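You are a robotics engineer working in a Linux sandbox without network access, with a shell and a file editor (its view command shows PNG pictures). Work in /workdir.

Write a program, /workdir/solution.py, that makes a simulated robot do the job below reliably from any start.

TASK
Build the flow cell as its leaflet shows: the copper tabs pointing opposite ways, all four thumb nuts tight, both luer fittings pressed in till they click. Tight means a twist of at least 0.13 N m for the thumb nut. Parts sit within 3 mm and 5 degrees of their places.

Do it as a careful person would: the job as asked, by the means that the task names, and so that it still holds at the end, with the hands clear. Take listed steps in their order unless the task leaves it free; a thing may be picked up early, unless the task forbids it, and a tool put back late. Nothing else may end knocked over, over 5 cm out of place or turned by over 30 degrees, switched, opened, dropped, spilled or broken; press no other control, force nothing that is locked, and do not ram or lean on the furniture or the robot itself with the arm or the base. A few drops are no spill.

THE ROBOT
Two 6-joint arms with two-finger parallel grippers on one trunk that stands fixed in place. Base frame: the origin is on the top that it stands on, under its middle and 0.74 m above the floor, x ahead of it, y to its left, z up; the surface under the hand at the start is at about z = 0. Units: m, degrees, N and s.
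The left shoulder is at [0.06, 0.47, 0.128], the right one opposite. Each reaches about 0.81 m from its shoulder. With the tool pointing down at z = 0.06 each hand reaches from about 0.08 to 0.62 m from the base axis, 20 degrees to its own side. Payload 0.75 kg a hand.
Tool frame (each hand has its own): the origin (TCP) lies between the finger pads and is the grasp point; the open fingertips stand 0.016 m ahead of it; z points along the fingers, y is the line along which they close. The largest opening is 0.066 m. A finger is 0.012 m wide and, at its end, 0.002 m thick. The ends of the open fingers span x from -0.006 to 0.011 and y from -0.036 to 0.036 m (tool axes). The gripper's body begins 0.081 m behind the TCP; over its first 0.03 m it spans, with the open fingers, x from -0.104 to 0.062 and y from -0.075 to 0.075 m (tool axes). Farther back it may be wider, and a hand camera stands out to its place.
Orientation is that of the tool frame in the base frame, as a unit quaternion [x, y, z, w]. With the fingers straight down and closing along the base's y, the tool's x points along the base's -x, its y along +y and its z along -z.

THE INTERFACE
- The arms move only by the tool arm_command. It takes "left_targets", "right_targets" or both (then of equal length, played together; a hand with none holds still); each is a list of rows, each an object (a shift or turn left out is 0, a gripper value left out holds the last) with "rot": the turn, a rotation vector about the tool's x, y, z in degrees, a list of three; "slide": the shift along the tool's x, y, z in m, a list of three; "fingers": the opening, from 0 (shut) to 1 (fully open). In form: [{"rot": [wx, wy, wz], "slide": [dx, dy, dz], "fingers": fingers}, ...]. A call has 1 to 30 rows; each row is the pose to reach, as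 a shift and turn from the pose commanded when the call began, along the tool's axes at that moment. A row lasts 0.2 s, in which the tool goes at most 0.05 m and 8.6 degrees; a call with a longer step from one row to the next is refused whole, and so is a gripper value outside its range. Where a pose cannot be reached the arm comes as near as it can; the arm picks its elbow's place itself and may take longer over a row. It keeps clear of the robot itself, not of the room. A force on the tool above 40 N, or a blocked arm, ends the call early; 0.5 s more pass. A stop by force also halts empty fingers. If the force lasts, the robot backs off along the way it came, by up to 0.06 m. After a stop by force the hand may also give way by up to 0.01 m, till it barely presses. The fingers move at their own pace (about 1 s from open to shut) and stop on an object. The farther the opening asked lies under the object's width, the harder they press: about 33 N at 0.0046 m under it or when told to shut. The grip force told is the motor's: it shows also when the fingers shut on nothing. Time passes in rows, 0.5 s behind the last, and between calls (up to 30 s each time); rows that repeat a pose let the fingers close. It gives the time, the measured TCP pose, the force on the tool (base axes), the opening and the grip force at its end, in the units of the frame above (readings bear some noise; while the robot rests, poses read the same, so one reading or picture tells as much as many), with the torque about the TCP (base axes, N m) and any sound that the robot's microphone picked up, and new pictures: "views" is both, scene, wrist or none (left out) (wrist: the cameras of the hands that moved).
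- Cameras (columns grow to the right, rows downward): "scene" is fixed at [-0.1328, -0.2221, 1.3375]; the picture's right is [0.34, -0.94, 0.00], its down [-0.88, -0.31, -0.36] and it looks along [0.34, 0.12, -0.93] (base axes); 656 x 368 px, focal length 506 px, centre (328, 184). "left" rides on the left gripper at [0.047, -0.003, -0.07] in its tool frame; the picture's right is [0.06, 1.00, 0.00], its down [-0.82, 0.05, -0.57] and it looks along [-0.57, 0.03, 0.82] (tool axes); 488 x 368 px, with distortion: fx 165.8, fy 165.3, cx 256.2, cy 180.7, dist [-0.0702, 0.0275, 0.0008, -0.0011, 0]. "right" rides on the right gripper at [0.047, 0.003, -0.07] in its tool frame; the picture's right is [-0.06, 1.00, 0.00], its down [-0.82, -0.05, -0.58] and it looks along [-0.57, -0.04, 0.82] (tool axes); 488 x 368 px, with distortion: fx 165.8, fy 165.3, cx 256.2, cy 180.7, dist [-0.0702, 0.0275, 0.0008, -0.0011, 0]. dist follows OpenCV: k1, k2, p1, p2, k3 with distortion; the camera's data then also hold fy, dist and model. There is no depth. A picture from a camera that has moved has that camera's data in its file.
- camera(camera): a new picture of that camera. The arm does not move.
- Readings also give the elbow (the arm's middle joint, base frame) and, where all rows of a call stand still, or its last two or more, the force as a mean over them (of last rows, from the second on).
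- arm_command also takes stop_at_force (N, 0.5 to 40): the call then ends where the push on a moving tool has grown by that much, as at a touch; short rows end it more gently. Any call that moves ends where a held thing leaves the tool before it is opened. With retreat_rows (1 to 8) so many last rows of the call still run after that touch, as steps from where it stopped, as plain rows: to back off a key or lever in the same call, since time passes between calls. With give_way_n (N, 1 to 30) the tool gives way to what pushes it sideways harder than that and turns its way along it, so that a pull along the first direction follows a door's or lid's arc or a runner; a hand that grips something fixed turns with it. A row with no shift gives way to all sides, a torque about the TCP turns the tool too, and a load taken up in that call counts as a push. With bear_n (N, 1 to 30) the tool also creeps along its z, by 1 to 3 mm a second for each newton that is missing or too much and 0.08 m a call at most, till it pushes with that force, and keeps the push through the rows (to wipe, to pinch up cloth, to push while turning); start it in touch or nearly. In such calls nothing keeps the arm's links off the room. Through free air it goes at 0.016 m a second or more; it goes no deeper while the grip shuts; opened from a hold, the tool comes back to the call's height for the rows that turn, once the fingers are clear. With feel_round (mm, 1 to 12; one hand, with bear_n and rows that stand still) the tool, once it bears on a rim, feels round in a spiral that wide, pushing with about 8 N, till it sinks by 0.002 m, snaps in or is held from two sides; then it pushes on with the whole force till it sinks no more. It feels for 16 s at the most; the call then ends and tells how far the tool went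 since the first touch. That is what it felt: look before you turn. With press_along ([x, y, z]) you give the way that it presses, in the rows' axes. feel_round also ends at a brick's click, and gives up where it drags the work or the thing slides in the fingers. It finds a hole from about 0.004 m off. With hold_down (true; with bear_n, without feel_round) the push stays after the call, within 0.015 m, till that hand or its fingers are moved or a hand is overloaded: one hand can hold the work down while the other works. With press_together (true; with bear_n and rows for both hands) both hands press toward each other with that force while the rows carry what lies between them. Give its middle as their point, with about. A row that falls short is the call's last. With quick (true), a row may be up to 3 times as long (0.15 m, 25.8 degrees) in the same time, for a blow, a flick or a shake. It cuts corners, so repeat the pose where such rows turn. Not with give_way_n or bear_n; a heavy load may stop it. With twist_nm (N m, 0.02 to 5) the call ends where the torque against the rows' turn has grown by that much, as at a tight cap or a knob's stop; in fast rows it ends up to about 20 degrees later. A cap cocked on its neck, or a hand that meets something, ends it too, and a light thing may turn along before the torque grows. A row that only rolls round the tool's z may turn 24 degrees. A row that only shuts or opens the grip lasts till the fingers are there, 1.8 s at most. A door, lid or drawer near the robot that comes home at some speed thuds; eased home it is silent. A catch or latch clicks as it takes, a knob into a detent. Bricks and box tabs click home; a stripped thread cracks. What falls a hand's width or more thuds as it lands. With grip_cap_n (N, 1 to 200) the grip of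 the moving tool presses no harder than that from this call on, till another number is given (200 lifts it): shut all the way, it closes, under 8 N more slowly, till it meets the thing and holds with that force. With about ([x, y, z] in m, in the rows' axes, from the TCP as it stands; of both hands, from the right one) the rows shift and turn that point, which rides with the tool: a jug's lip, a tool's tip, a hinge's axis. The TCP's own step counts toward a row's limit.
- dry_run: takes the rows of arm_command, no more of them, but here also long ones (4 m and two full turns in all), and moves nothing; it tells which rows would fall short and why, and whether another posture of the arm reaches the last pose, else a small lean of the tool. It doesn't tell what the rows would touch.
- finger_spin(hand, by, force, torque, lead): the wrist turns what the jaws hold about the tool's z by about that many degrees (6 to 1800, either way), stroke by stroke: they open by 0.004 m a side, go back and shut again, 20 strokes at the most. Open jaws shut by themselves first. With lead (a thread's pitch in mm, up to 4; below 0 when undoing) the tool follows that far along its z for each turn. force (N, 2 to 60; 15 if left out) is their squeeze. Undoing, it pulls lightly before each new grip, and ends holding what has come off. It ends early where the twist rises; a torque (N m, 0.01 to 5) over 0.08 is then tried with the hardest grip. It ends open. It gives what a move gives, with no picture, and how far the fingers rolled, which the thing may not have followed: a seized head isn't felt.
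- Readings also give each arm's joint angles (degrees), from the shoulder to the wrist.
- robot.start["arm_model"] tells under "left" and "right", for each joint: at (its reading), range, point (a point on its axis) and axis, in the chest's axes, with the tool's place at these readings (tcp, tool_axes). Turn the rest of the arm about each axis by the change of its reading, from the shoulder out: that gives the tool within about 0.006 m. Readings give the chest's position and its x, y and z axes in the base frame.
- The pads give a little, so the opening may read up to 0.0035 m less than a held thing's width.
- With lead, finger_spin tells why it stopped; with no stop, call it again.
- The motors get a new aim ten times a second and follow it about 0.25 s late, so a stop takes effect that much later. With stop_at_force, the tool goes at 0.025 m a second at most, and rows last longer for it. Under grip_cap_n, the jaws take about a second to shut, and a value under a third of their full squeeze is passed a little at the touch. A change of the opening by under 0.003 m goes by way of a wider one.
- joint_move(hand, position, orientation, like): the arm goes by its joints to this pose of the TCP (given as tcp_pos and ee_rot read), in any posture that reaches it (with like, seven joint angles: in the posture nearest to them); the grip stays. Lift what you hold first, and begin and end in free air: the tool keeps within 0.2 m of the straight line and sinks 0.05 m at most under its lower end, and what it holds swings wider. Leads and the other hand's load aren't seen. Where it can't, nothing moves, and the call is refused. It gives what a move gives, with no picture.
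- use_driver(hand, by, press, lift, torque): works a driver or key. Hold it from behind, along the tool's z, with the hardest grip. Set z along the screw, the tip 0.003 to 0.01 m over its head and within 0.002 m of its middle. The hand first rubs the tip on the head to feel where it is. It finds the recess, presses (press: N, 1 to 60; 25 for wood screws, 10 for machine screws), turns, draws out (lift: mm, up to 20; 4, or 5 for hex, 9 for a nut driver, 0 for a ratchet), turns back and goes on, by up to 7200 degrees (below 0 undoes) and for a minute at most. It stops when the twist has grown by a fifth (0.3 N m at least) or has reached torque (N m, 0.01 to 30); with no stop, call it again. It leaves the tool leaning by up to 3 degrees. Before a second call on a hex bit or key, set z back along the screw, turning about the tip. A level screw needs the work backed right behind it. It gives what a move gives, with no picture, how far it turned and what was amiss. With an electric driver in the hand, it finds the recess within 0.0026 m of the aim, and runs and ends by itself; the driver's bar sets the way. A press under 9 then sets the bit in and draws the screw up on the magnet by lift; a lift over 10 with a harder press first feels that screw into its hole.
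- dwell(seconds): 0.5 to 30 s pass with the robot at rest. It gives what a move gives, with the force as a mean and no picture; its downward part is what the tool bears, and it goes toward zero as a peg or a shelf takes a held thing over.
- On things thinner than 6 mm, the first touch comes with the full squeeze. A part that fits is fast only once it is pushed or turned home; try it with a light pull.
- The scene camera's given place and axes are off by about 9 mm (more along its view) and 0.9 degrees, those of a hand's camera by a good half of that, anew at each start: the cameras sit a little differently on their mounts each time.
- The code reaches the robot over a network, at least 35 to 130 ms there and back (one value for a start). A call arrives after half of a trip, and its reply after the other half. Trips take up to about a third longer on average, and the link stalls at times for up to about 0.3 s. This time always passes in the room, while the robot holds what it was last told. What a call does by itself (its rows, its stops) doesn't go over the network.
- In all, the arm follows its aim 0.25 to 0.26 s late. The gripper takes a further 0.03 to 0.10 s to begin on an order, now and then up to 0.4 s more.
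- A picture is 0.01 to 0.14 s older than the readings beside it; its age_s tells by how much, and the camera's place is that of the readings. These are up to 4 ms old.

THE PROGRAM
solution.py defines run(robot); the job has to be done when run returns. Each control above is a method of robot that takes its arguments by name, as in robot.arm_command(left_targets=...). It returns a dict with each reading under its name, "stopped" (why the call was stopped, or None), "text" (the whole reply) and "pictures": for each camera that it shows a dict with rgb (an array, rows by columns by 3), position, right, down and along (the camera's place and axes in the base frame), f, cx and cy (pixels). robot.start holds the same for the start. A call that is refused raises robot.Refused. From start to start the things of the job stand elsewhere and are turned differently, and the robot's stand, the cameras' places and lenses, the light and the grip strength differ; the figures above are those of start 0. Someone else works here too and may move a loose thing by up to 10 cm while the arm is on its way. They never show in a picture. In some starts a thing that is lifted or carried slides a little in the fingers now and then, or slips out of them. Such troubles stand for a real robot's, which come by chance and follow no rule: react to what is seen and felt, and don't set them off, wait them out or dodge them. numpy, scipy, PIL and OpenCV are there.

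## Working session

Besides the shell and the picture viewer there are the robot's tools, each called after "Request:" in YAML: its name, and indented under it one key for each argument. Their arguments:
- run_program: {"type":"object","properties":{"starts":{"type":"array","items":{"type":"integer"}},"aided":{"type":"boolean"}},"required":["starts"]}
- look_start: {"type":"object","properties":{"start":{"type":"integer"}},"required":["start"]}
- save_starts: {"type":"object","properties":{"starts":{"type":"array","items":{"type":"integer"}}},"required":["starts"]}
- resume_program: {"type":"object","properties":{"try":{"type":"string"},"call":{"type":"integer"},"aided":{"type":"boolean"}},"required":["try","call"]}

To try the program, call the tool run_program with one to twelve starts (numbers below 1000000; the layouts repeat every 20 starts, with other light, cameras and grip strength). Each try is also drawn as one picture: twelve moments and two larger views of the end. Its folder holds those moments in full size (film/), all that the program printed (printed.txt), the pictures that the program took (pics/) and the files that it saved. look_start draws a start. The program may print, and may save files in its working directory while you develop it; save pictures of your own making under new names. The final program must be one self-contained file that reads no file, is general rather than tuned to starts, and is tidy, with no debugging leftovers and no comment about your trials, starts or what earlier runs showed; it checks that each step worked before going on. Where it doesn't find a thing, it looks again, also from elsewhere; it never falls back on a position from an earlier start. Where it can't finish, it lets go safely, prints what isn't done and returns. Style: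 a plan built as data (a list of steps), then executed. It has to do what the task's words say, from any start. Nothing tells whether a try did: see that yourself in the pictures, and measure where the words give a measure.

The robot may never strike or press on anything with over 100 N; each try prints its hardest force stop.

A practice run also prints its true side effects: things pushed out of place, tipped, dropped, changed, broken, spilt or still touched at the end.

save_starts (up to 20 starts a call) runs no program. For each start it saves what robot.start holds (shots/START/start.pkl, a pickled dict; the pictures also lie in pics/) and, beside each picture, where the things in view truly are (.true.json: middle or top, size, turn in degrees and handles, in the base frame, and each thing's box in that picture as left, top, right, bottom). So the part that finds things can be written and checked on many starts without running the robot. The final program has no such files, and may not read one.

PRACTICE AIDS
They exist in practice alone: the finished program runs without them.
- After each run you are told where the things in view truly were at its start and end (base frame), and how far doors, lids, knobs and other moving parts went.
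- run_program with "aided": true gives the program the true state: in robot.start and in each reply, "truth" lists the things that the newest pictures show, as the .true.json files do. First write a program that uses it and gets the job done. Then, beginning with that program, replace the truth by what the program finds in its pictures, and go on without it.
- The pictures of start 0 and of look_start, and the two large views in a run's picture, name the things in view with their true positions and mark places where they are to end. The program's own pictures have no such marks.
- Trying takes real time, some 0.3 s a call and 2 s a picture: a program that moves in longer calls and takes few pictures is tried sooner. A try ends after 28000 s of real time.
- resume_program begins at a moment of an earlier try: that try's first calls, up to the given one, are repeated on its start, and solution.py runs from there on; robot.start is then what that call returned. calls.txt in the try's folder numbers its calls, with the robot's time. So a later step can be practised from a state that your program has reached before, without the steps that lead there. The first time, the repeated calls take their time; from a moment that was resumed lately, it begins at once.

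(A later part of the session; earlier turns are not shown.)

```bash
cd /workdir && wc -l src/*.py && cat src/a_head.py src/b_shapes.py
```

```text
  110 src/a_head.py
  339 src/b_shapes.py
  281 src/c_view.py
  408 src/d_arm.py
  692 src/f_skills.py
   56 src/g_plan.py
 1886 total
"""Builds the flow cell of the leaflet with two soft arms, guided by their hand cameras.

Lengths are in metres and poses are 4 x 4 matrices in the base frame. The frame of a
part lies in the middle of its underside, with x along its long side.
"""
from dataclasses import dataclass, field
from functools import cached_property
from itertools import islice

import cv2
import numpy as np
from scipy.spatial.transform import Rotation

MM = 0.001


class Trouble(Exception):
    """A step did not work out as it should."""


class Dropped(Trouble):
    """The part has left the fingers."""


class Missing(Trouble):
    """The part that the step before has fitted is not there."""


# ---------------------------------------------------------------- geometry

def frame(position=(0, 0, 0), rotation=None):
    pose = np.eye(4)
    pose[:3, 3] = position
    if rotation is not None:
        pose[:3, :3] = rotation
    return pose


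def twist(step):
    """The pose given by a shift and a rotation vector."""
    return frame(step[:3], cv2.Rodrigues(np.array(step[3:], float))[0])


def untwist(pose):
    return np.r_[pose[:3, 3], Rotation.from_matrix(pose[:3, :3]).as_rotvec()]


def level(position, yaw=0.0):
    """An upright pose, turned by yaw degrees."""
    return twist([*position, 0, 0, np.radians(yaw)])


def pointing_down(position, yaw=0.0, tilt=0.0):
    """A tool pose; with tilt, the fingers point forward and the camera comes lower."""
    return level(position, yaw) @ twist([0, 0, 0, 0, np.radians(180 - tilt), 0])


def inverse(pose):
    return frame(-pose[:3, :3].T @ pose[:3, 3], pose[:3, :3].T)


def apply(pose, points):
    return np.asarray(points) @ pose[:3, :3].T + pose[:3, 3]


def raised(pose, height):
    return frame((0, 0, height)) @ pose


def at_height(pose, z):
    return raised(pose, z - pose[2, 3])


def heading(pose):
    """The yaw of a part or of the tool in degrees, read off its y axis."""
    return np.degrees(np.arctan2(-pose[0, 1], pose[1, 1]))


def lean(pose):
    """The angle between a pose's z axis and the vertical, in degrees."""
    return np.degrees(np.arccos(np.clip(pose[2, 2], -1, 1)))


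def tilt_of(tool):
    """How far the fingers point forward from straight down, in degrees."""
    x, _, z = (level((0, 0, 0), -heading(tool)) @ tool)[:3, 2]
    return np.degrees(np.arctan2(x, -z))


def wrap(angle, period=360):
    return (angle + period / 2) % period - period / 2


def apart(a, b):
    """The distance between two poses along the table."""
    return np.hypot(*(a[:2, 3] - b[:2, 3]))


def between(a, b, share):
    return a @ twist(untwist(inverse(a) @ b) * share)


def unit(vectors):
    return vectors / (np.linalg.norm(vectors, axis=-1, keepdims=True) + 1e-12)


def ramp(value, low, high):
    """Zero at low, one at high."""
    return np.clip((value - low) / (high - low), 0, 1)


# ---------------------------------------------------------------- the parts' shapes

PLATE = np.array([45, 29]) * MM
WINDOW = np.array([22, 14]) * MM
FELT = np.array([21.1, 13.2]) * MM
SLAB = np.array([62, 46]) * MM
SLAB_TOP, FLOOR_TOP, ROD_TOP = 12 * MM, 24 * MM, 82 * MM
RODS = np.array([(36, 21), (-36, -21), (36, -21), (-36, 21)]) * MM
PORTS = np.array([(13, 0), (-13, 0)]) * MM
REST_HEIGHT = 15 * MM
NUT_RADIUS = 10.2 * MM
LUER_RADIUS, LUER_STEM, LUER_SHOULDER = 6.2 * MM, 8 * MM, 23 * MM
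HEIGHT = {"copper": 2 * MM, "graphite": 5 * MM, "gasket": 1.8 * MM, "frame": 8 * MM,
          "membrane": 1.5 * MM, "end plate": 10 * MM, "felt": 7 * MM, "nut": 16 * MM,
          "luer": 30 * MM, "lying luer": 2 * LUER_RADIUS, "leaning nut": 21 * MM,
          "lying nut": 2 * NUT_RADIUS, "upturned nut": 16 * MM}
PLATES = ("copper", "graphite", "gasket", "frame", "membrane", "end plate")
FLAT = (*PLATES, "felt")
ROUND = ("nut", "upturned nut", "luer")
TWO_ENDED = ("copper", "leaning nut", "lying nut")
HUES = {"luer": -24, "gasket": 9, "copper": 38, "nut": 72, "membrane": 73}
DARKNESS = {"graphite": -0.4, "felt": -0.4, "cell": -0.75}
SHINY = ("copper", "nut")

# Nuts and luers as cylinders (radius, bottom, top), and the angles at which they rest when toppled.
PROFILES = {"nut": np.array([(6, 0, 5), (10.2, 5, 16)]) * MM,
            "luer": np.array([(2, 0.6, 8), (6.2, 8, 22.6), (2.1, 22.6, 30)]) * MM}
TOPPLED = {"lying luer": 90, "leaning nut": 50, "lying nut": 90, "upturned nut": 180}


def name_of(kind):
    """What a part is, however it lies."""
    return kind.split()[-1] if kind in TOPPLED else kind


def width_of(kind):
    """How wide a part is between the fingers."""
    return 2 * {"nut": NUT_RADIUS, "luer": LUER_RADIUS, "felt": FELT[1]}.get(name_of(kind), PLATE[1])


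def tipped(kind, angle=None):
    """The pose of a nut or luer that rests with its widest part over the origin, tipped toward minus x."""
    profile, angle = PROFILES[name_of(kind)], TOPPLED[kind] if angle is None else angle
    pose = twist([0, 0, 0, 0, -np.radians(angle), 0]) @ frame((0, 0, -profile[1, 1:].mean()))
    corners = [(-radius, 0, z) for radius, *ends in profile for z in ends]
    return raised(pose, -apply(pose, corners)[:, 2].min())


def segment(a, b, count, weight=1.0):
    """Edge samples along a line: rows of point, tangent, weight and polarity.

    The polarity is 1 where the picture must be darker on the left-hand side, else 0.
    """
    a, b = np.array(a, float), np.array(b, float)
    share = (np.arange(count)[:, None] + 0.5) / count
    return np.c_[a + share * (b - a), np.tile((*unit(b - a), weight, 0), (count, 1))]


def circle(middle, z, radius, count, weight=1.0):
    angle = np.arange(count) * 2 * np.pi / count
    c, s = np.cos(angle), np.sin(angle)
    return np.c_[middle[0] + radius * c, middle[1] + radius * s, np.full(count, z),
                 -s, c, 0 * c, np.full(count, weight), 0 * c]


def weighted(edges, factor):
    return edges * (1, 1, 1, 1, 1, 1, factor, 1)


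def placed(pose, edges):
    return np.c_[apply(pose, edges[:, :3]), edges[:, 3:6] @ pose[:3, :3].T, edges[:, 6:]]


def dark_inside(edges):
    return np.c_[edges[:, :7], np.ones(len(edges))]


def rectangle(half, z, weight=1.0, x=0.0):
    corners = np.array([(1, -1), (1, 1), (-1, 1), (-1, -1), (1, -1)]) * half + (x, 0)
    sides = []
    for a, b in zip(corners, corners[1:]):
        trim = 2.5 * MM * unit(b - a)
        count = int(np.linalg.norm(b - a) / (3 * MM))
        sides.append(segment((*(a + trim), z), (*(b - trim), z), count, weight))
    return np.vstack(sides)


def block(half, bottom, top, eye, aloft=False):
    """The edges of a block that show from the eye; a wall seen edge-on blurs its rim.

    The foot of a wall is lost in its shadow, unless the block is aloft.
    """
    rim = rectangle(half, top)
    sight = eye - rim[:, :3]
    facing = sight[:, 0] * rim[:, 4] - sight[:, 1] * rim[:, 3]
    wall = (top - bottom) * facing / (sight ** 2).sum(1)
    if aloft:
        rim[wall > 0, 2] = bottom
        return rim
    rim[(wall > 0.003) & (wall < 0.018), 6] = 0.15
    return np.vstack([rim, rectangle(half, bottom, 0.2)[wall >= 0.018]])


def barrel(middle, radius, bottom, top, eye, count, weight=1.0):
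    """The two outlines of an upright cylinder's wall."""
    sight = eye[:2] - middle
    near = min(radius / (np.linalg.norm(sight) + 1e-9), 1.0)
    toward = unit(sight)
    across = np.array([-toward[1], toward[0]]) * np.sqrt(1 - near ** 2)
    feet = [middle + radius * (near * toward + side * across) for side in (1, -1)]
    weight *= np.linalg.norm(sight) > max(1.5 * radius, 0.2 * abs(eye[2] - top))
    return np.vstack([segment((*foot, bottom), (*foot, top), count, weight) for foot in feet])


def near_arc(radius, z, eye, count, weight=1.0):
    """The part of a cylinder's rim that lies toward the eye."""
    rim = circle((0, 0), z, radius, count, weight)
    sight = unit(eye - rim[:, :3])
    return rim[(sight[:, :2] * rim[:, :2]).sum(1) > 0.15 * radius]


def top_face(kind):
    """The edges on the upper side of a part."""
    z = HEIGHT[kind]
    if kind == "nut":
        return np.vstack([circle((0, 0), z, NUT_RADIUS, 36), circle((0, 0), z, 2.6 * MM, 14)])
    if kind == "luer":
        return circle((0, 0), LUER_SHOULDER, LUER_RADIUS, 24)
    if kind in TOPPLED:
        return toppled_edges(kind, np.array([0, 0, 1.0]))
    if kind == "felt":
        return rectangle(FELT, z)
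    return np.vstack([rectangle(PLATE, z), markings(kind)])


def markings(kind):
    """The holes, the window and the tab of a plate."""
    z = HEIGHT[kind]
    edges = [circle(rod, z, 3 * MM, 12) for rod in RODS]
    if kind in ("gasket", "frame"):
        edges.append(rectangle(WINDOW, z))
    elif kind != "membrane":
        edges += [circle(port, z, 1.9 * MM, 8) for port in PORTS]
    return np.vstack(edges + [tab_edges()] * (kind == "copper"))


def tab_edges():
    tab = rectangle(np.array([10, 8]) * MM, HEIGHT["copper"], x=55 * MM)
    return np.vstack([tab[tab[:, 0] > 46 * MM], circle((57.5 * MM, 0), HEIGHT["copper"], 2 * MM, 8)])


def inset(kind, points):
    """How far points lie inside a part's outline as seen from above; below zero outside."""
    def box(half, x=0.0):
        return (half - np.abs(points - (x, 0))).min(-1)

    if kind in (*ROUND, "leaning nut"):
        return width_of(kind) / 2 - np.linalg.norm(points, axis=-1)
    if kind == "felt":
        return box(FELT)
    if kind in TOPPLED:
        return np.max([box(((top - bottom) / 2, radius), tipped(kind)[0, 3] - (top + bottom) / 2)
                       for radius, bottom, top in PROFILES[name_of(kind)]], 0)
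    if kind == "cell":
        return np.minimum(box(SLAB), -box(PLATE + 2 * MM))
    if kind == "copper":
        return np.maximum(box(PLATE), box(np.array([20, 8]) * MM, 45 * MM))
    return np.minimum(box(PLATE), -box(WINDOW)) if kind in ("gasket", "frame") else box(PLATE)


def hidden(points, eye, pose, half):
    """Which points a box hides from the eye."""
    local = inverse(pose)
    start = apply(local, points)
    way = apply(local, eye) - start
    way[np.abs(way) < 1e-9] = 1e-9
    ends = np.stack([(-half - start) / way, (half - start) / way])
    enter, leave = ends.min(0).max(1), ends.max(0).min(1)
    return (enter < leave) & (leave > 0) & (enter < 1)


def solid(half, bottom, top, middle=(0, 0)):
    """A box as its pose and half sizes."""
    return frame((*middle, (bottom + top) / 2)), np.r_[half, (top - bottom) / 2]


def unhidden(edges, eye, boxes):
    for pose, half in boxes:
        edges = edges[~hidden(edges[:, :3], eye, pose, half)]
    return edges


def luer_edges(eye, aloft):
    middle, top, thin = np.zeros(2), HEIGHT["luer"], np.full(2, 2.4 * MM)
    stem = np.vstack([near_arc(1.8 * MM, 0, eye, 14), barrel(middle, 1.8 * MM, 0, LUER_STEM, eye, 6)])
    stem = unhidden(stem, eye, [solid(np.full(2, LUER_RADIUS), LUER_STEM - 0.5 * MM, top)])
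    foot = near_arc(LUER_RADIUS, LUER_STEM, eye, 24)
    rim = unhidden(top_face("luer"), eye, [solid(thin, LUER_SHOULDER, top)])
    return np.vstack([weighted(stem, 1 if aloft else 0.3), foot, rim,
                      barrel(middle, LUER_RADIUS, LUER_STEM, LUER_SHOULDER, eye, 8),
                      barrel(middle, 2.1 * MM, LUER_SHOULDER + 1 * MM, top - 1 * MM, eye, 3, 0.7),
                      circle(middle, top, 2.1 * MM, 10, 0.5)])


def toppled_edges(kind, eye):
    """The edges of a toppled nut that show from the eye; of a luer, only its outline."""
    pose, profile, middle = tipped(kind), PROFILES[name_of(kind)], np.zeros(2)
    eye, is_nut = apply(inverse(pose), eye), name_of(kind) == "nut"
    edges = [circle(middle, z, 2.6 * MM, 14) for z in (0, HEIGHT["nut"]) if is_nut]
    for radius, bottom, top in profile:
        edges.append(barrel(middle, radius, bottom, top, eye, int((top - bottom) / (1.4 * MM))))
        edges += [circle(middle, z, radius, int(radius / (0.25 * MM)), 0.6) for z in (bottom, top)]
    edges = np.vstack(edges)
    steps = np.arange(0 if is_nut else -25, 25, 0.5)[:, None] * MM
    rays = edges[:, None, :3] + unit(eye - edges[:, :3])[:, None] * steps
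    out, z = np.linalg.norm(rays[..., :2], axis=2), rays[..., 2]
    for radius, bottom, top in profile - np.array([0.3, -0.2, 0.2]) * MM:
        edges[((out < radius) & (z > bottom) & (z < top)).any(1), 6] = 0
    return placed(pose, edges[edges[:, 6] > 0])


@dataclass(eq=False)
class Part:
    kind: str
    pose: np.ndarray
    score: float = 1.0

    def faces(self):
        """Flat outlines by which to search for the part."""
        return [top_face(self.kind)]

    def edges(self, eye, aloft=False):
        """The edges that show from an eye point, both in the part's frame."""
        top = HEIGHT[self.kind]
        if self.kind == "nut":
            return np.vstack([top_face("nut"), near_arc(NUT_RADIUS, 4 * MM, eye, 36, 0.2),
                              barrel(np.zeros(2), NUT_RADIUS, 5 * MM, top, eye, 4, 0.5)])
        if self.kind == "luer":
            return luer_edges(eye, aloft)
        if self.kind in TOPPLED:
            return toppled_edges(self.kind, eye)
        if self.kind == "felt":
            return block(FELT, 0, top, eye, aloft)
        edges = block(PLATE, 0, top, eye, aloft)
        if self.kind == "copper":
            edges = edges[(edges[:, 0] < 44 * MM) | (np.abs(edges[:, 1]) > 9 * MM)]
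        return np.vstack([edges, markings(self.kind)])

    def outline(self, eye):
        """The edges that show while the part is in the fingers."""
        return self.edges(eye, aloft=True)

    def boxes(self):
        """Boxes that hold the part, in its frame."""
        lengths = {**dict.fromkeys(PLATES, PLATE[0]), "felt": FELT[0], "lying luer": 15 * MM}
        half, top = width_of(self.kind) / 2, HEIGHT[self.kind]
        boxes = [solid(np.add((lengths.get(self.kind, half), half), 1 * MM), 0, top)]
        if self.kind == "copper":
            boxes.append(solid(np.array([11, 9]) * MM, 0, top, (55 * MM, 0)))
        return boxes


@dataclass(eq=False)
class Cell(Part):
    """The base with all that has been fitted on it; their poses are in the base's frame."""
    fitted: list = field(default_factory=list)

    def plates(self):
        return [part for part in self.fitted if part.kind in PLATES]

    def top(self):
        return FLOOR_TOP + sum(HEIGHT[plate.kind] for plate in self.plates())

    def faces(self):
        return [rectangle(SLAB, SLAB_TOP), rectangle(PLATE, self.top())]

    def rods(self):
        return [solid(np.full(2, 3 * MM), self.top(), ROD_TOP, rod) for rod in RODS]

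    def boxes(self):
        return [solid(SLAB, 0, SLAB_TOP), solid(PLATE, SLAB_TOP, self.top()), *self.rods(),
                *self.fittings()]

    def fittings(self):
        """Boxes round what stands out of the stack: tabs, nuts and luers."""
        return [(part.pose @ pose, half) for part in self.fitted
                for pose, half in part.boxes()[part.kind in FLAT:]]

    def edges(self, eye):
        """The plates have play on the rods, so their edges count for less than the base's."""
        top, plates = self.top(), self.plates()
        slab = unhidden(dark_inside(block(SLAB, 0, SLAB_TOP, eye)), eye,
                        [solid(PLATE + 1.5 * MM, SLAB_TOP, top)])
        face = block(PLATE, SLAB_TOP, top, eye)
        if plates:
            face = weighted(np.vstack([face, placed(plates[-1].pose, markings(plates[-1].kind))]), 0.35)
        edges = [unhidden(np.vstack([slab, face]), eye, self.rods() + self.fittings())]
        edges += [placed(part.pose, weighted(top_face("nut"), 0.5))
                  for part in self.fitted if part.kind == "nut"]
        if top < ROD_TOP - 20 * MM:
            edges += [barrel(rod, 2.5 * MM, top + 3 * MM, ROD_TOP - 5 * MM, eye,
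                             int((ROD_TOP - top) / (6 * MM)), 0.7) for rod in RODS]
        return np.vstack(edges)


FINGERTIP = 16 * MM
FULL_OPENING = 66 * MM


def finger_edges(opening):
    """The fingers' outlines in the tool frame, each with the finger on its left-hand side."""
    lines = [((-2.71, 0.34, 12.3), (-18.72, 4.79, -31.7), 30), ((7.7, 0, 16), (-0.3, 0, 16), 6),
             ((12.9, 11.53, -6.7), (9.22, 2.96, 12.3), 20)]
    edges = []
    for side in (1, -1):
        for a, b, count in lines:
            ends = (np.array([a, b]) * MM + (0, opening / 2, 0)) * (1, side, 1)
            edges.append(segment(*ends[::side], count))
    return dark_inside(np.vstack(edges))


def finger_outlines(opening):
    outline = np.array([(-30, 7, -58), (-18.7, 4.3, -31.7), (-2.2, -0.7, 16.5), (9.2, -0.7, 17),
                        (14, 12, -6.7), (26, 26, -25), (33, 70, -40), (0, 90, -65)]) * MM
    return [(outline + (0, opening / 2, 0)) * (1, side, 1) for side in (1, -1)]


def hand_points():
    """Points on the hand's body and round its camera, in the tool frame."""
    body = np.meshgrid(np.linspace(-104, 62, 9), np.linspace(-75, 75, 9), (-81, -140))
    camera = np.meshgrid((27, 47, 67), (-20, 0, 20), (-55,))
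    return np.vstack([np.reshape(grid, (3, -1)).T for grid in (body, camera)]) * MM


def gap(points, pose, half):
    """How far the nearest of some points is from a box."""
    return np.linalg.norm(np.maximum(np.abs(apply(inverse(pose), points)) - half, 0), axis=1).min()
```

```bash
cd /workdir && cat src/c_view.py
```

```text
# ---------------------------------------------------------------- pictures

FAINT, PLAIN = 0.25, 0.5


@dataclass
class Fit:
    """Where a shape lies before a camera, the share of it in sight, and the share borne out."""
    pose: np.ndarray
    information: np.ndarray
    shown: float
    support: float


class View:
    """One picture with its lens, and what stands in the way in it."""

    def __init__(self, picture):
        self.rgb = np.asarray(picture["rgb"])[..., :3]
        self.image = cv2.GaussianBlur(self.rgb.astype(np.float32), (0, 0), 0.6)
        axes = np.column_stack([picture["right"], picture["down"], picture["along"]])
        self.pose = frame(picture["position"], Rotation.from_matrix(axes).as_matrix())
        self.focal = np.array([picture["f"], picture.get("fy", picture["f"])])
        self.centre = np.array([picture["cx"], picture["cy"]])
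        self.lens = np.array(picture.get("dist", np.zeros(5)), float)
        self.clear = np.zeros(self.rgb.shape[:2], np.float32)
        self.clear[3:-3, 3:-3] = 1
        self.covers = []

    def pixels(self, points):
        """Projects points that are given in the camera's frame."""
        depth = np.maximum(points[..., 2], 0.1 * np.abs(points[..., :2]).max(-1) + 1e-4)
        x, y = points[..., 0] / depth, points[..., 1] / depth
        k1, k2, p1, p2, k3 = self.lens
        r = x * x + y * y
        gain = 1 + r * (k1 + r * (k2 + r * k3))
        bent = [x * gain + 2 * p1 * x * y + p2 * (r + 2 * x * x),
                y * gain + 2 * p2 * x * y + p1 * (r + 2 * y * y)]
        return np.stack(bent, -1) * self.focal + self.centre

    @staticmethod
    def lookup(image, pixels, how=cv2.INTER_LINEAR):
        pixels = np.clip(pixels, -100, 2000).astype(np.float32)
        return cv2.remap(image, pixels[..., 0], pixels[..., 1], how)

    def block_out(self, outline):
        """Marks a polygon, given in the camera's frame, as hiding what is behind it."""
        rim = np.vstack([np.linspace(a, b, 6) for a, b in zip(outline, np.roll(outline, -1, 0))])
        cv2.fillPoly(self.clear, [np.clip(self.pixels(rim), -3000, 3000).astype(np.int32)], 0)

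    def cover(self, pose, boxes, margin=0.0):
        """Marks boxes, given in the frame of a pose, as hiding what is in and behind them."""
        self.covers += [(inverse(self.pose) @ pose @ middle, half + margin) for middle, half in boxes]

    def shows(self, points):
        """Which of the points, in the camera's frame, are in plain sight."""
        flat = points.reshape(-1, 3)
        seen = self.lookup(self.clear, self.pixels(points)).ravel() > 0.99
        for pose, half in self.covers:
            seen &= ~hidden(flat, np.zeros(3), pose, half)
        return seen.reshape(points.shape[:-1])

    def trace(self, pose, edges, reach):
        """Looks across each edge sample for the picture's edge: its place, normal and clarity."""
        pixels = self.pixels(apply(pose, edges[:, :3]))
        along = unit(self.pixels(apply(pose, edges[:, :3] + 1e-4 * edges[:, 3:6])) - pixels)
        normal = np.c_[along[:, 1], -along[:, 0]]
        steps = np.arange(-reach - 1, reach + 1.01, 0.5)
        profile = self.lookup(self.image, pixels[:, None] + steps[:, None] * normal[:, None],
                              cv2.INTER_CUBIC)
        change = profile[:, 2:] - profile[:, :-2]
        grey = change.mean(2)
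        slope = np.sqrt(grey ** 2 + 4 * change.var(2)) * (grey * edges[:, 7:] <= 0)
        peak = (slope[:, 1:-1] >= slope[:, :-2]) & (slope[:, 1:-1] > slope[:, 2:])
        merit = peak * np.sqrt(slope[:, 1:-1]) * np.exp(-0.5 * (steps[2:-2] / reach) ** 2)
        rows, best = np.arange(len(edges)), merit.argmax(1) + 1
        before, at, after = (slope[rows, best + i] for i in (-1, 0, 1))
        shift = np.clip(0.25 * (before - after) / np.minimum(before - 2 * at + after, -1e-6), -1, 1)
        contrast = at / (profile[rows, best + 1].mean(1) + 40)
        clarity = np.clip((contrast - 0.015) / 0.035, 0, 1) * peak.any(1)
        return pixels + (steps[best + 1] + shift)[:, None] * normal, normal, clarity

    def fit(self, pose, shape, spread, reaches=(5, 4, 3, 2, 1.5), start=None):
        """Lays a shape's edges on the picture's, near a pose known with the covariance spread."""
        first, prior = pose, np.linalg.inv(spread)
        pose = pose if start is None else start
        nudges = [twist(step) for step in np.eye(6) * 1e-5]
        for reach in reaches:
            edges = shape(inverse(pose)[:3, 3])
            whole = edges[:, 6].sum()
            edges = edges[self.shows(apply(pose, edges[None, :, :3]))[0] & (edges[:, 6] > 0)]
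            if len(edges) < 8:
                return Fit(first, np.zeros((6, 6)), 0.0, 0.0)
            found, normal, clarity = self.trace(pose, edges, reach)
            for width in (0.6, 0.35, 0.35):
                poses = [pose] + [pose @ nudge for nudge in nudges]
                pixels = self.pixels(np.stack([apply(each, edges[:, :3]) for each in poses]))
                misses = ((pixels - found) * normal).sum(2)
                miss, slope = misses[0], (misses[1:] - misses[0]).T / 1e-5
                weight = edges[:, 6] * clarity / (1 + (miss / (width * reach)) ** 2) ** 2
                weight /= 0.2 + 0.004 * weight.sum()
                information = slope.T @ (slope * weight[:, None])
                pull = slope.T @ (weight * miss) + prior @ untwist(inverse(first) @ pose)
                pose = pose @ twist(-np.linalg.solve(information + prior, pull))
        support = np.average(clarity * (np.abs(miss) < 0.9), weights=edges[:, 6])
        return Fit(pose, information, edges[:, 6].sum() / whole, support)

    def grope(self, pose, shape, spread, samples=1500, count=4):
        """Like fit, for a first pose that may be far off: tries the best of many poses round it."""
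        steps = 1.3 * np.random.default_rng(0).multivariate_normal(np.zeros(6), spread, samples)
        poses = np.array([pose @ twist(step) for step in steps])
        edges = shape(inverse(pose)[:3, 3])
        edges = edges[edges[:, 6] > 0.3]
        points = edges[:, :3] @ poses[:, :3, :3].transpose(0, 2, 1) + poses[:, None, :3, 3]
        pixels = self.pixels(points)
        along = self.pixels(points + 1e-4 * edges[:, 3:6] @ poses[:, :3, :3].transpose(0, 2, 1))
        x, y = np.moveaxis(unit(along - pixels), -1, 0)
        field = self.lookup(cv2.GaussianBlur(edge_directions(self.image), (0, 0), 1.2), pixels)
        seen = self.lookup(self.clear, pixels)
        agreement = (field[..., 0] * (y * y - x * x) - field[..., 1] * 2 * x * y) * seen
        scores = agreement.sum(1) / (seen.sum(1) + 0.2 * len(edges))
        starts = [pose, *poses[np.argsort(-scores)[:count]]]

        def merit(fit):
            step = untwist(inverse(pose) @ fit.pose)
            return fit.support * np.sqrt(fit.shown) - 0.008 * step @ np.linalg.solve(spread, step)

        return max((self.fit(pose, shape, spread, start=start) for start in starts), key=merit)

    def tab_is_opposite(self, pose):
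        """Whether a copper plate's tab shows at the other end than its pose has it."""
        here, there = (self.fit(end, lambda eye: tab_edges(), spread_of(0.3, 0.3), (2, 1.5))
                       for end in (pose, pose @ level((0, 0, 0), 180)))
        return (there.support - 0.5) * there.shown > (here.support - 0.5) * here.shown

    def shows_bore(self, pose):
        """Whether a luer's upper end has a dark bore, as its barb has and its stem has not."""
        line = np.linspace(-1, 1, 7) * MM
        spots = np.stack(np.meshgrid(line, line, HEIGHT["luer"]), -1).reshape(1, -1, 3)
        middle, rim = (self.lookup(self.image[..., 0], self.pixels(apply(pose, points)))
                       for points in (spots, spots + circle((0, 0), 0, 1.5 * MM, 8)[:, None, :3]))
        log("   bore", (middle / np.sort(rim, 0)[1]).min())  #dev
        return (middle / np.sort(rim, 0)[1]).min() < 0.95

    def silhouette(self, pose, edges, shifts):
        """How well edges part a dark shape from a lighter ground, for each shift of the camera."""
        points = apply(pose, edges[:, :3]) - shifts[:, None]
        pixels = self.pixels(points)
        along = unit(self.pixels(points + 1e-4 * edges[:, 3:6] @ pose[:3, :3].T) - pixels)
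        aside = 2.5 * np.stack([-along[..., 1], along[..., 0]], -1)
        light = cv2.GaussianBlur(np.log(self.image.max(2) + 30), (0, 0), 1.2)
        contrast = self.lookup(light, pixels + aside) - self.lookup(light, pixels - aside)
        return np.clip(contrast, -1, 1).mean(1)

    @cached_property
    def tones(self):
        """Lightness, redness and yellowness as logarithms, against the picture's plain grey."""
        logs = np.log(self.image + 4)
        light = logs.mean(2)
        plain = (np.ptp(logs, axis=2) < 0.25) & (self.clear > 0)
        logs -= np.median(logs[plain & (light >= np.percentile(light[plain], 35))], 0)
        return np.dstack([logs.mean(2), logs[..., 0] - logs[..., 1], logs[..., 1] - logs[..., 2]])

    def paint(self, kind):
        """How well each pixel has the colour of a kind of part, from zero to one."""
        light, red, yellow = np.moveaxis(self.tones, -1, 0)
        strength = np.hypot(red, yellow)
        if kind not in HUES:
            dark = DARKNESS.get(kind)
            shade = ramp(light, dark + 0.25, dark) if dark else ramp(light, -0.4, -0.1)
            return (shade * ramp(strength, 0.19, 0.1)).astype(np.float32)
        off = np.abs(wrap(np.degrees(np.arctan2(yellow, red)) - HUES[kind]))
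        paint = ramp(off, 22, 11) * ramp(strength, 0.1, 0.3)
        glare = ramp(self.image[..., 0] / self.image[..., 0].max(), 0.93, 0.97) * ramp(light, 0.1, 0.2)
        return np.maximum(paint, 0.8 * glare * (kind in SHINY)).astype(np.float32)

    def from_above(self, ground, z, size, grain):
        """Where a grid on the plane z of a frame lies in the picture, and where it is clear."""
        x, y = np.meshgrid(*(np.arange(-half, half + 1) * grain for half in size))
        points = apply(inverse(self.pose) @ ground, np.dstack([x, y, np.full_like(x, z)]))
        return self.pixels(points), cv2.erode(self.shows(points).astype(np.float32), np.ones((3, 3)))

    def match(self, part, ground, span, grain, count):
        """The poses round ground at which a part's outline and colour match best: (score, pose)."""
        faces = part.faces()
        radius = max(np.hypot(*face[:, :2].T).max() for face in faces)
        margin = int((radius + 0.009) / grain) + 1
        size = np.round(np.broadcast_to(span, 2) / grain).astype(int)
        grids = [self.from_above(ground, face[0, 2], size + margin, grain) for face in faces]
        fields = [edge_directions(self.lookup(self.image, pixels)) * clear[..., None] for pixels, clear in grids]
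        paint = (self.lookup(self.paint(name_of(part.kind)), grids[0][0]) - 0.5) * grids[0][1]
        window = np.dstack(np.meshgrid(*[np.arange(-margin, margin + 1) * grain] * 2))
        symmetry = 1 if part.kind in ROUND else 360 if part.kind in TWO_ENDED else 180
        yaws = np.linspace(0, symmetry, int(np.radians(symmetry) * radius / (2.4 * grain)) + 1, endpoint=False)
        whole, scores = sum(len(face) for face in faces), []
        for yaw in yaws:
            turn, total, seen = level((0, 0, 0), yaw), 0, 0
            for face, directions, (_, clear) in zip(faces, fields, grids):
                column, row = (np.round(apply(turn, face[:, :3])[:, :2] / grain).astype(int) + margin).T
                x, y = apply(turn, face[:, 3:6])[:, :2].T
                stencil = np.zeros((*window.shape[:2], 3))
                np.add.at(stencil, (row, column), np.c_[y * y - x * x, -2 * x * y, x * x + y * y])
                total = total + correlate(directions, stencil[..., :2])
                seen = seen + correlate(clear, stencil[..., 2])
            colour = correlate(paint, colour_stencil(part.kind, window @ turn[:2, :2]))
            scores.append((total / np.maximum(0.75 * seen + 0.25 * whole, 0.5 * whole) + colour) / 2)
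        best, turns, found = np.max(scores, 0), np.argmax(scores, 0), []
        for _ in range(count):
            row, column = np.unravel_index(best.argmax(), best.shape)
            place = (np.array([column, row]) - size) * grain
            found.append((best[row, column], ground @ level((*place, 0), yaws[turns[row, column]])))
            cv2.circle(best, (int(column), int(row)), int(max(0.6 * radius, 0.02) / grain), -1, -1)
        return found

    def clutter(self, kind, pose):
        """How unlike bare ground the surroundings of a part are: near one in the leaflet's drawings."""
        pixels, clear = self.from_above(pose, 0.016, (48, 36), 1.7 * MM)
        depth = inset(kind, np.dstack(np.mgrid[-36:37, -48:49][::-1]) * 1.7 * MM)
        ring = (depth < -9 * MM) & (depth > -30 * MM) & (clear > 0)
        if not ring.any():
            return 1.0
        edges = np.linalg.norm(edge_directions(self.lookup(self.image, pixels)), axis=2)
        return ramp(np.median(edges[ring]), 0.03, 0.2)

    def recognise(self, kind, middle, span, grain):
        """The parts of a kind round a place, best first.

        Flat ones must outmatch all other kinds; small ones are easily mistaken, so they must match better.
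        """
        found = []
        for rival in FLAT if kind in FLAT else [kind]:
            ground, small = level((*middle, REST_HEIGHT * (rival in FLAT))), rival not in PLATES
            for score, pose in self.match(Part(rival, ground), ground, span, grain * (1 - 0.45 * small), 6):
                found.append(Part(rival, pose, score - (small and 0.15 + 0.3 * self.clutter(rival, pose))))
        kept = []
        for part in sorted(found, key=lambda part: -part.score):
            if kind in ROUND or all(apart(part.pose, other.pose) > 0.045 for other in kept):
                kept.append(part)
        return [part for part in kept if part.kind == kind and part.score > FAINT]

    def stance(self, part):
        """A nut or luer as it fits the picture best: upright, or toppled in one way or another."""
        name, options = name_of(part.kind), []
        for kind in (name, *(kind for kind in TOPPLED if name_of(kind) == name)):
            other = Part(kind, part.pose)
            if kind != part.kind:
                other.pose = self.match(other, part.pose, 0.014, 1.2 * MM, 1)[0][1]
            fit = self.grope(inverse(self.pose) @ other.pose, other.edges, ON_TABLE_OR_MAT / 4, 500)
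            other.score = fit.support + 0.04 * (kind == name)
            options.append(other)
        log("   stance", self.tag[0], *[f"{other.kind}:{other.score:.2f}" for other in options])  #dev
        return max(options, key=lambda other: other.score)


def colour_stencil(kind, points):
    """Weights that ask for a part's colour inside its outline, and for none round it."""
    depth = inset(kind, points)
    inside, outside = 1.0 * (depth > 1.2 * MM), 1.0 * ((depth < -3 * MM) & (depth > -9 * MM))
    middle = 1 + 3 * (np.abs(points) < WINDOW).all(-1) * (kind in PLATES)
    return inside * middle / (inside * middle).sum() - outside * middle / (outside * middle).sum()


def correlate(image, stencil):
    return cv2.matchTemplate(image.astype(np.float32), stencil.astype(np.float32), cv2.TM_CCORR)


def edge_directions(image):
    """For each pixel the doubled angle of the edge there, as a vector of length up to one."""
    grey = image.mean(2, keepdims=True)
    image = (grey + 2 * (image - grey)) / (cv2.blur(grey, (3, 3))[..., None] + 40)
    gx, gy = cv2.Sobel(image, -1, 1, 0) / 8, cv2.Sobel(image, -1, 0, 1) / 8
    xx, yy, xy = (gx * gx).mean(2), (gy * gy).mean(2), (gx * gy).mean(2)
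    return cv2.GaussianBlur(np.dstack([xx - yy, 2 * xy]) / (xx + yy + 0.0008)[..., None], (0, 0), 0.7)


def spread_of(shifts, turns):
    """A covariance of poses from standard deviations in mm and degrees."""
    shifts, turns = np.broadcast_to(shifts, 3), np.broadcast_to(turns, 3)
    return np.diag(np.r_[shifts * MM, np.radians(turns)] ** 2)
```

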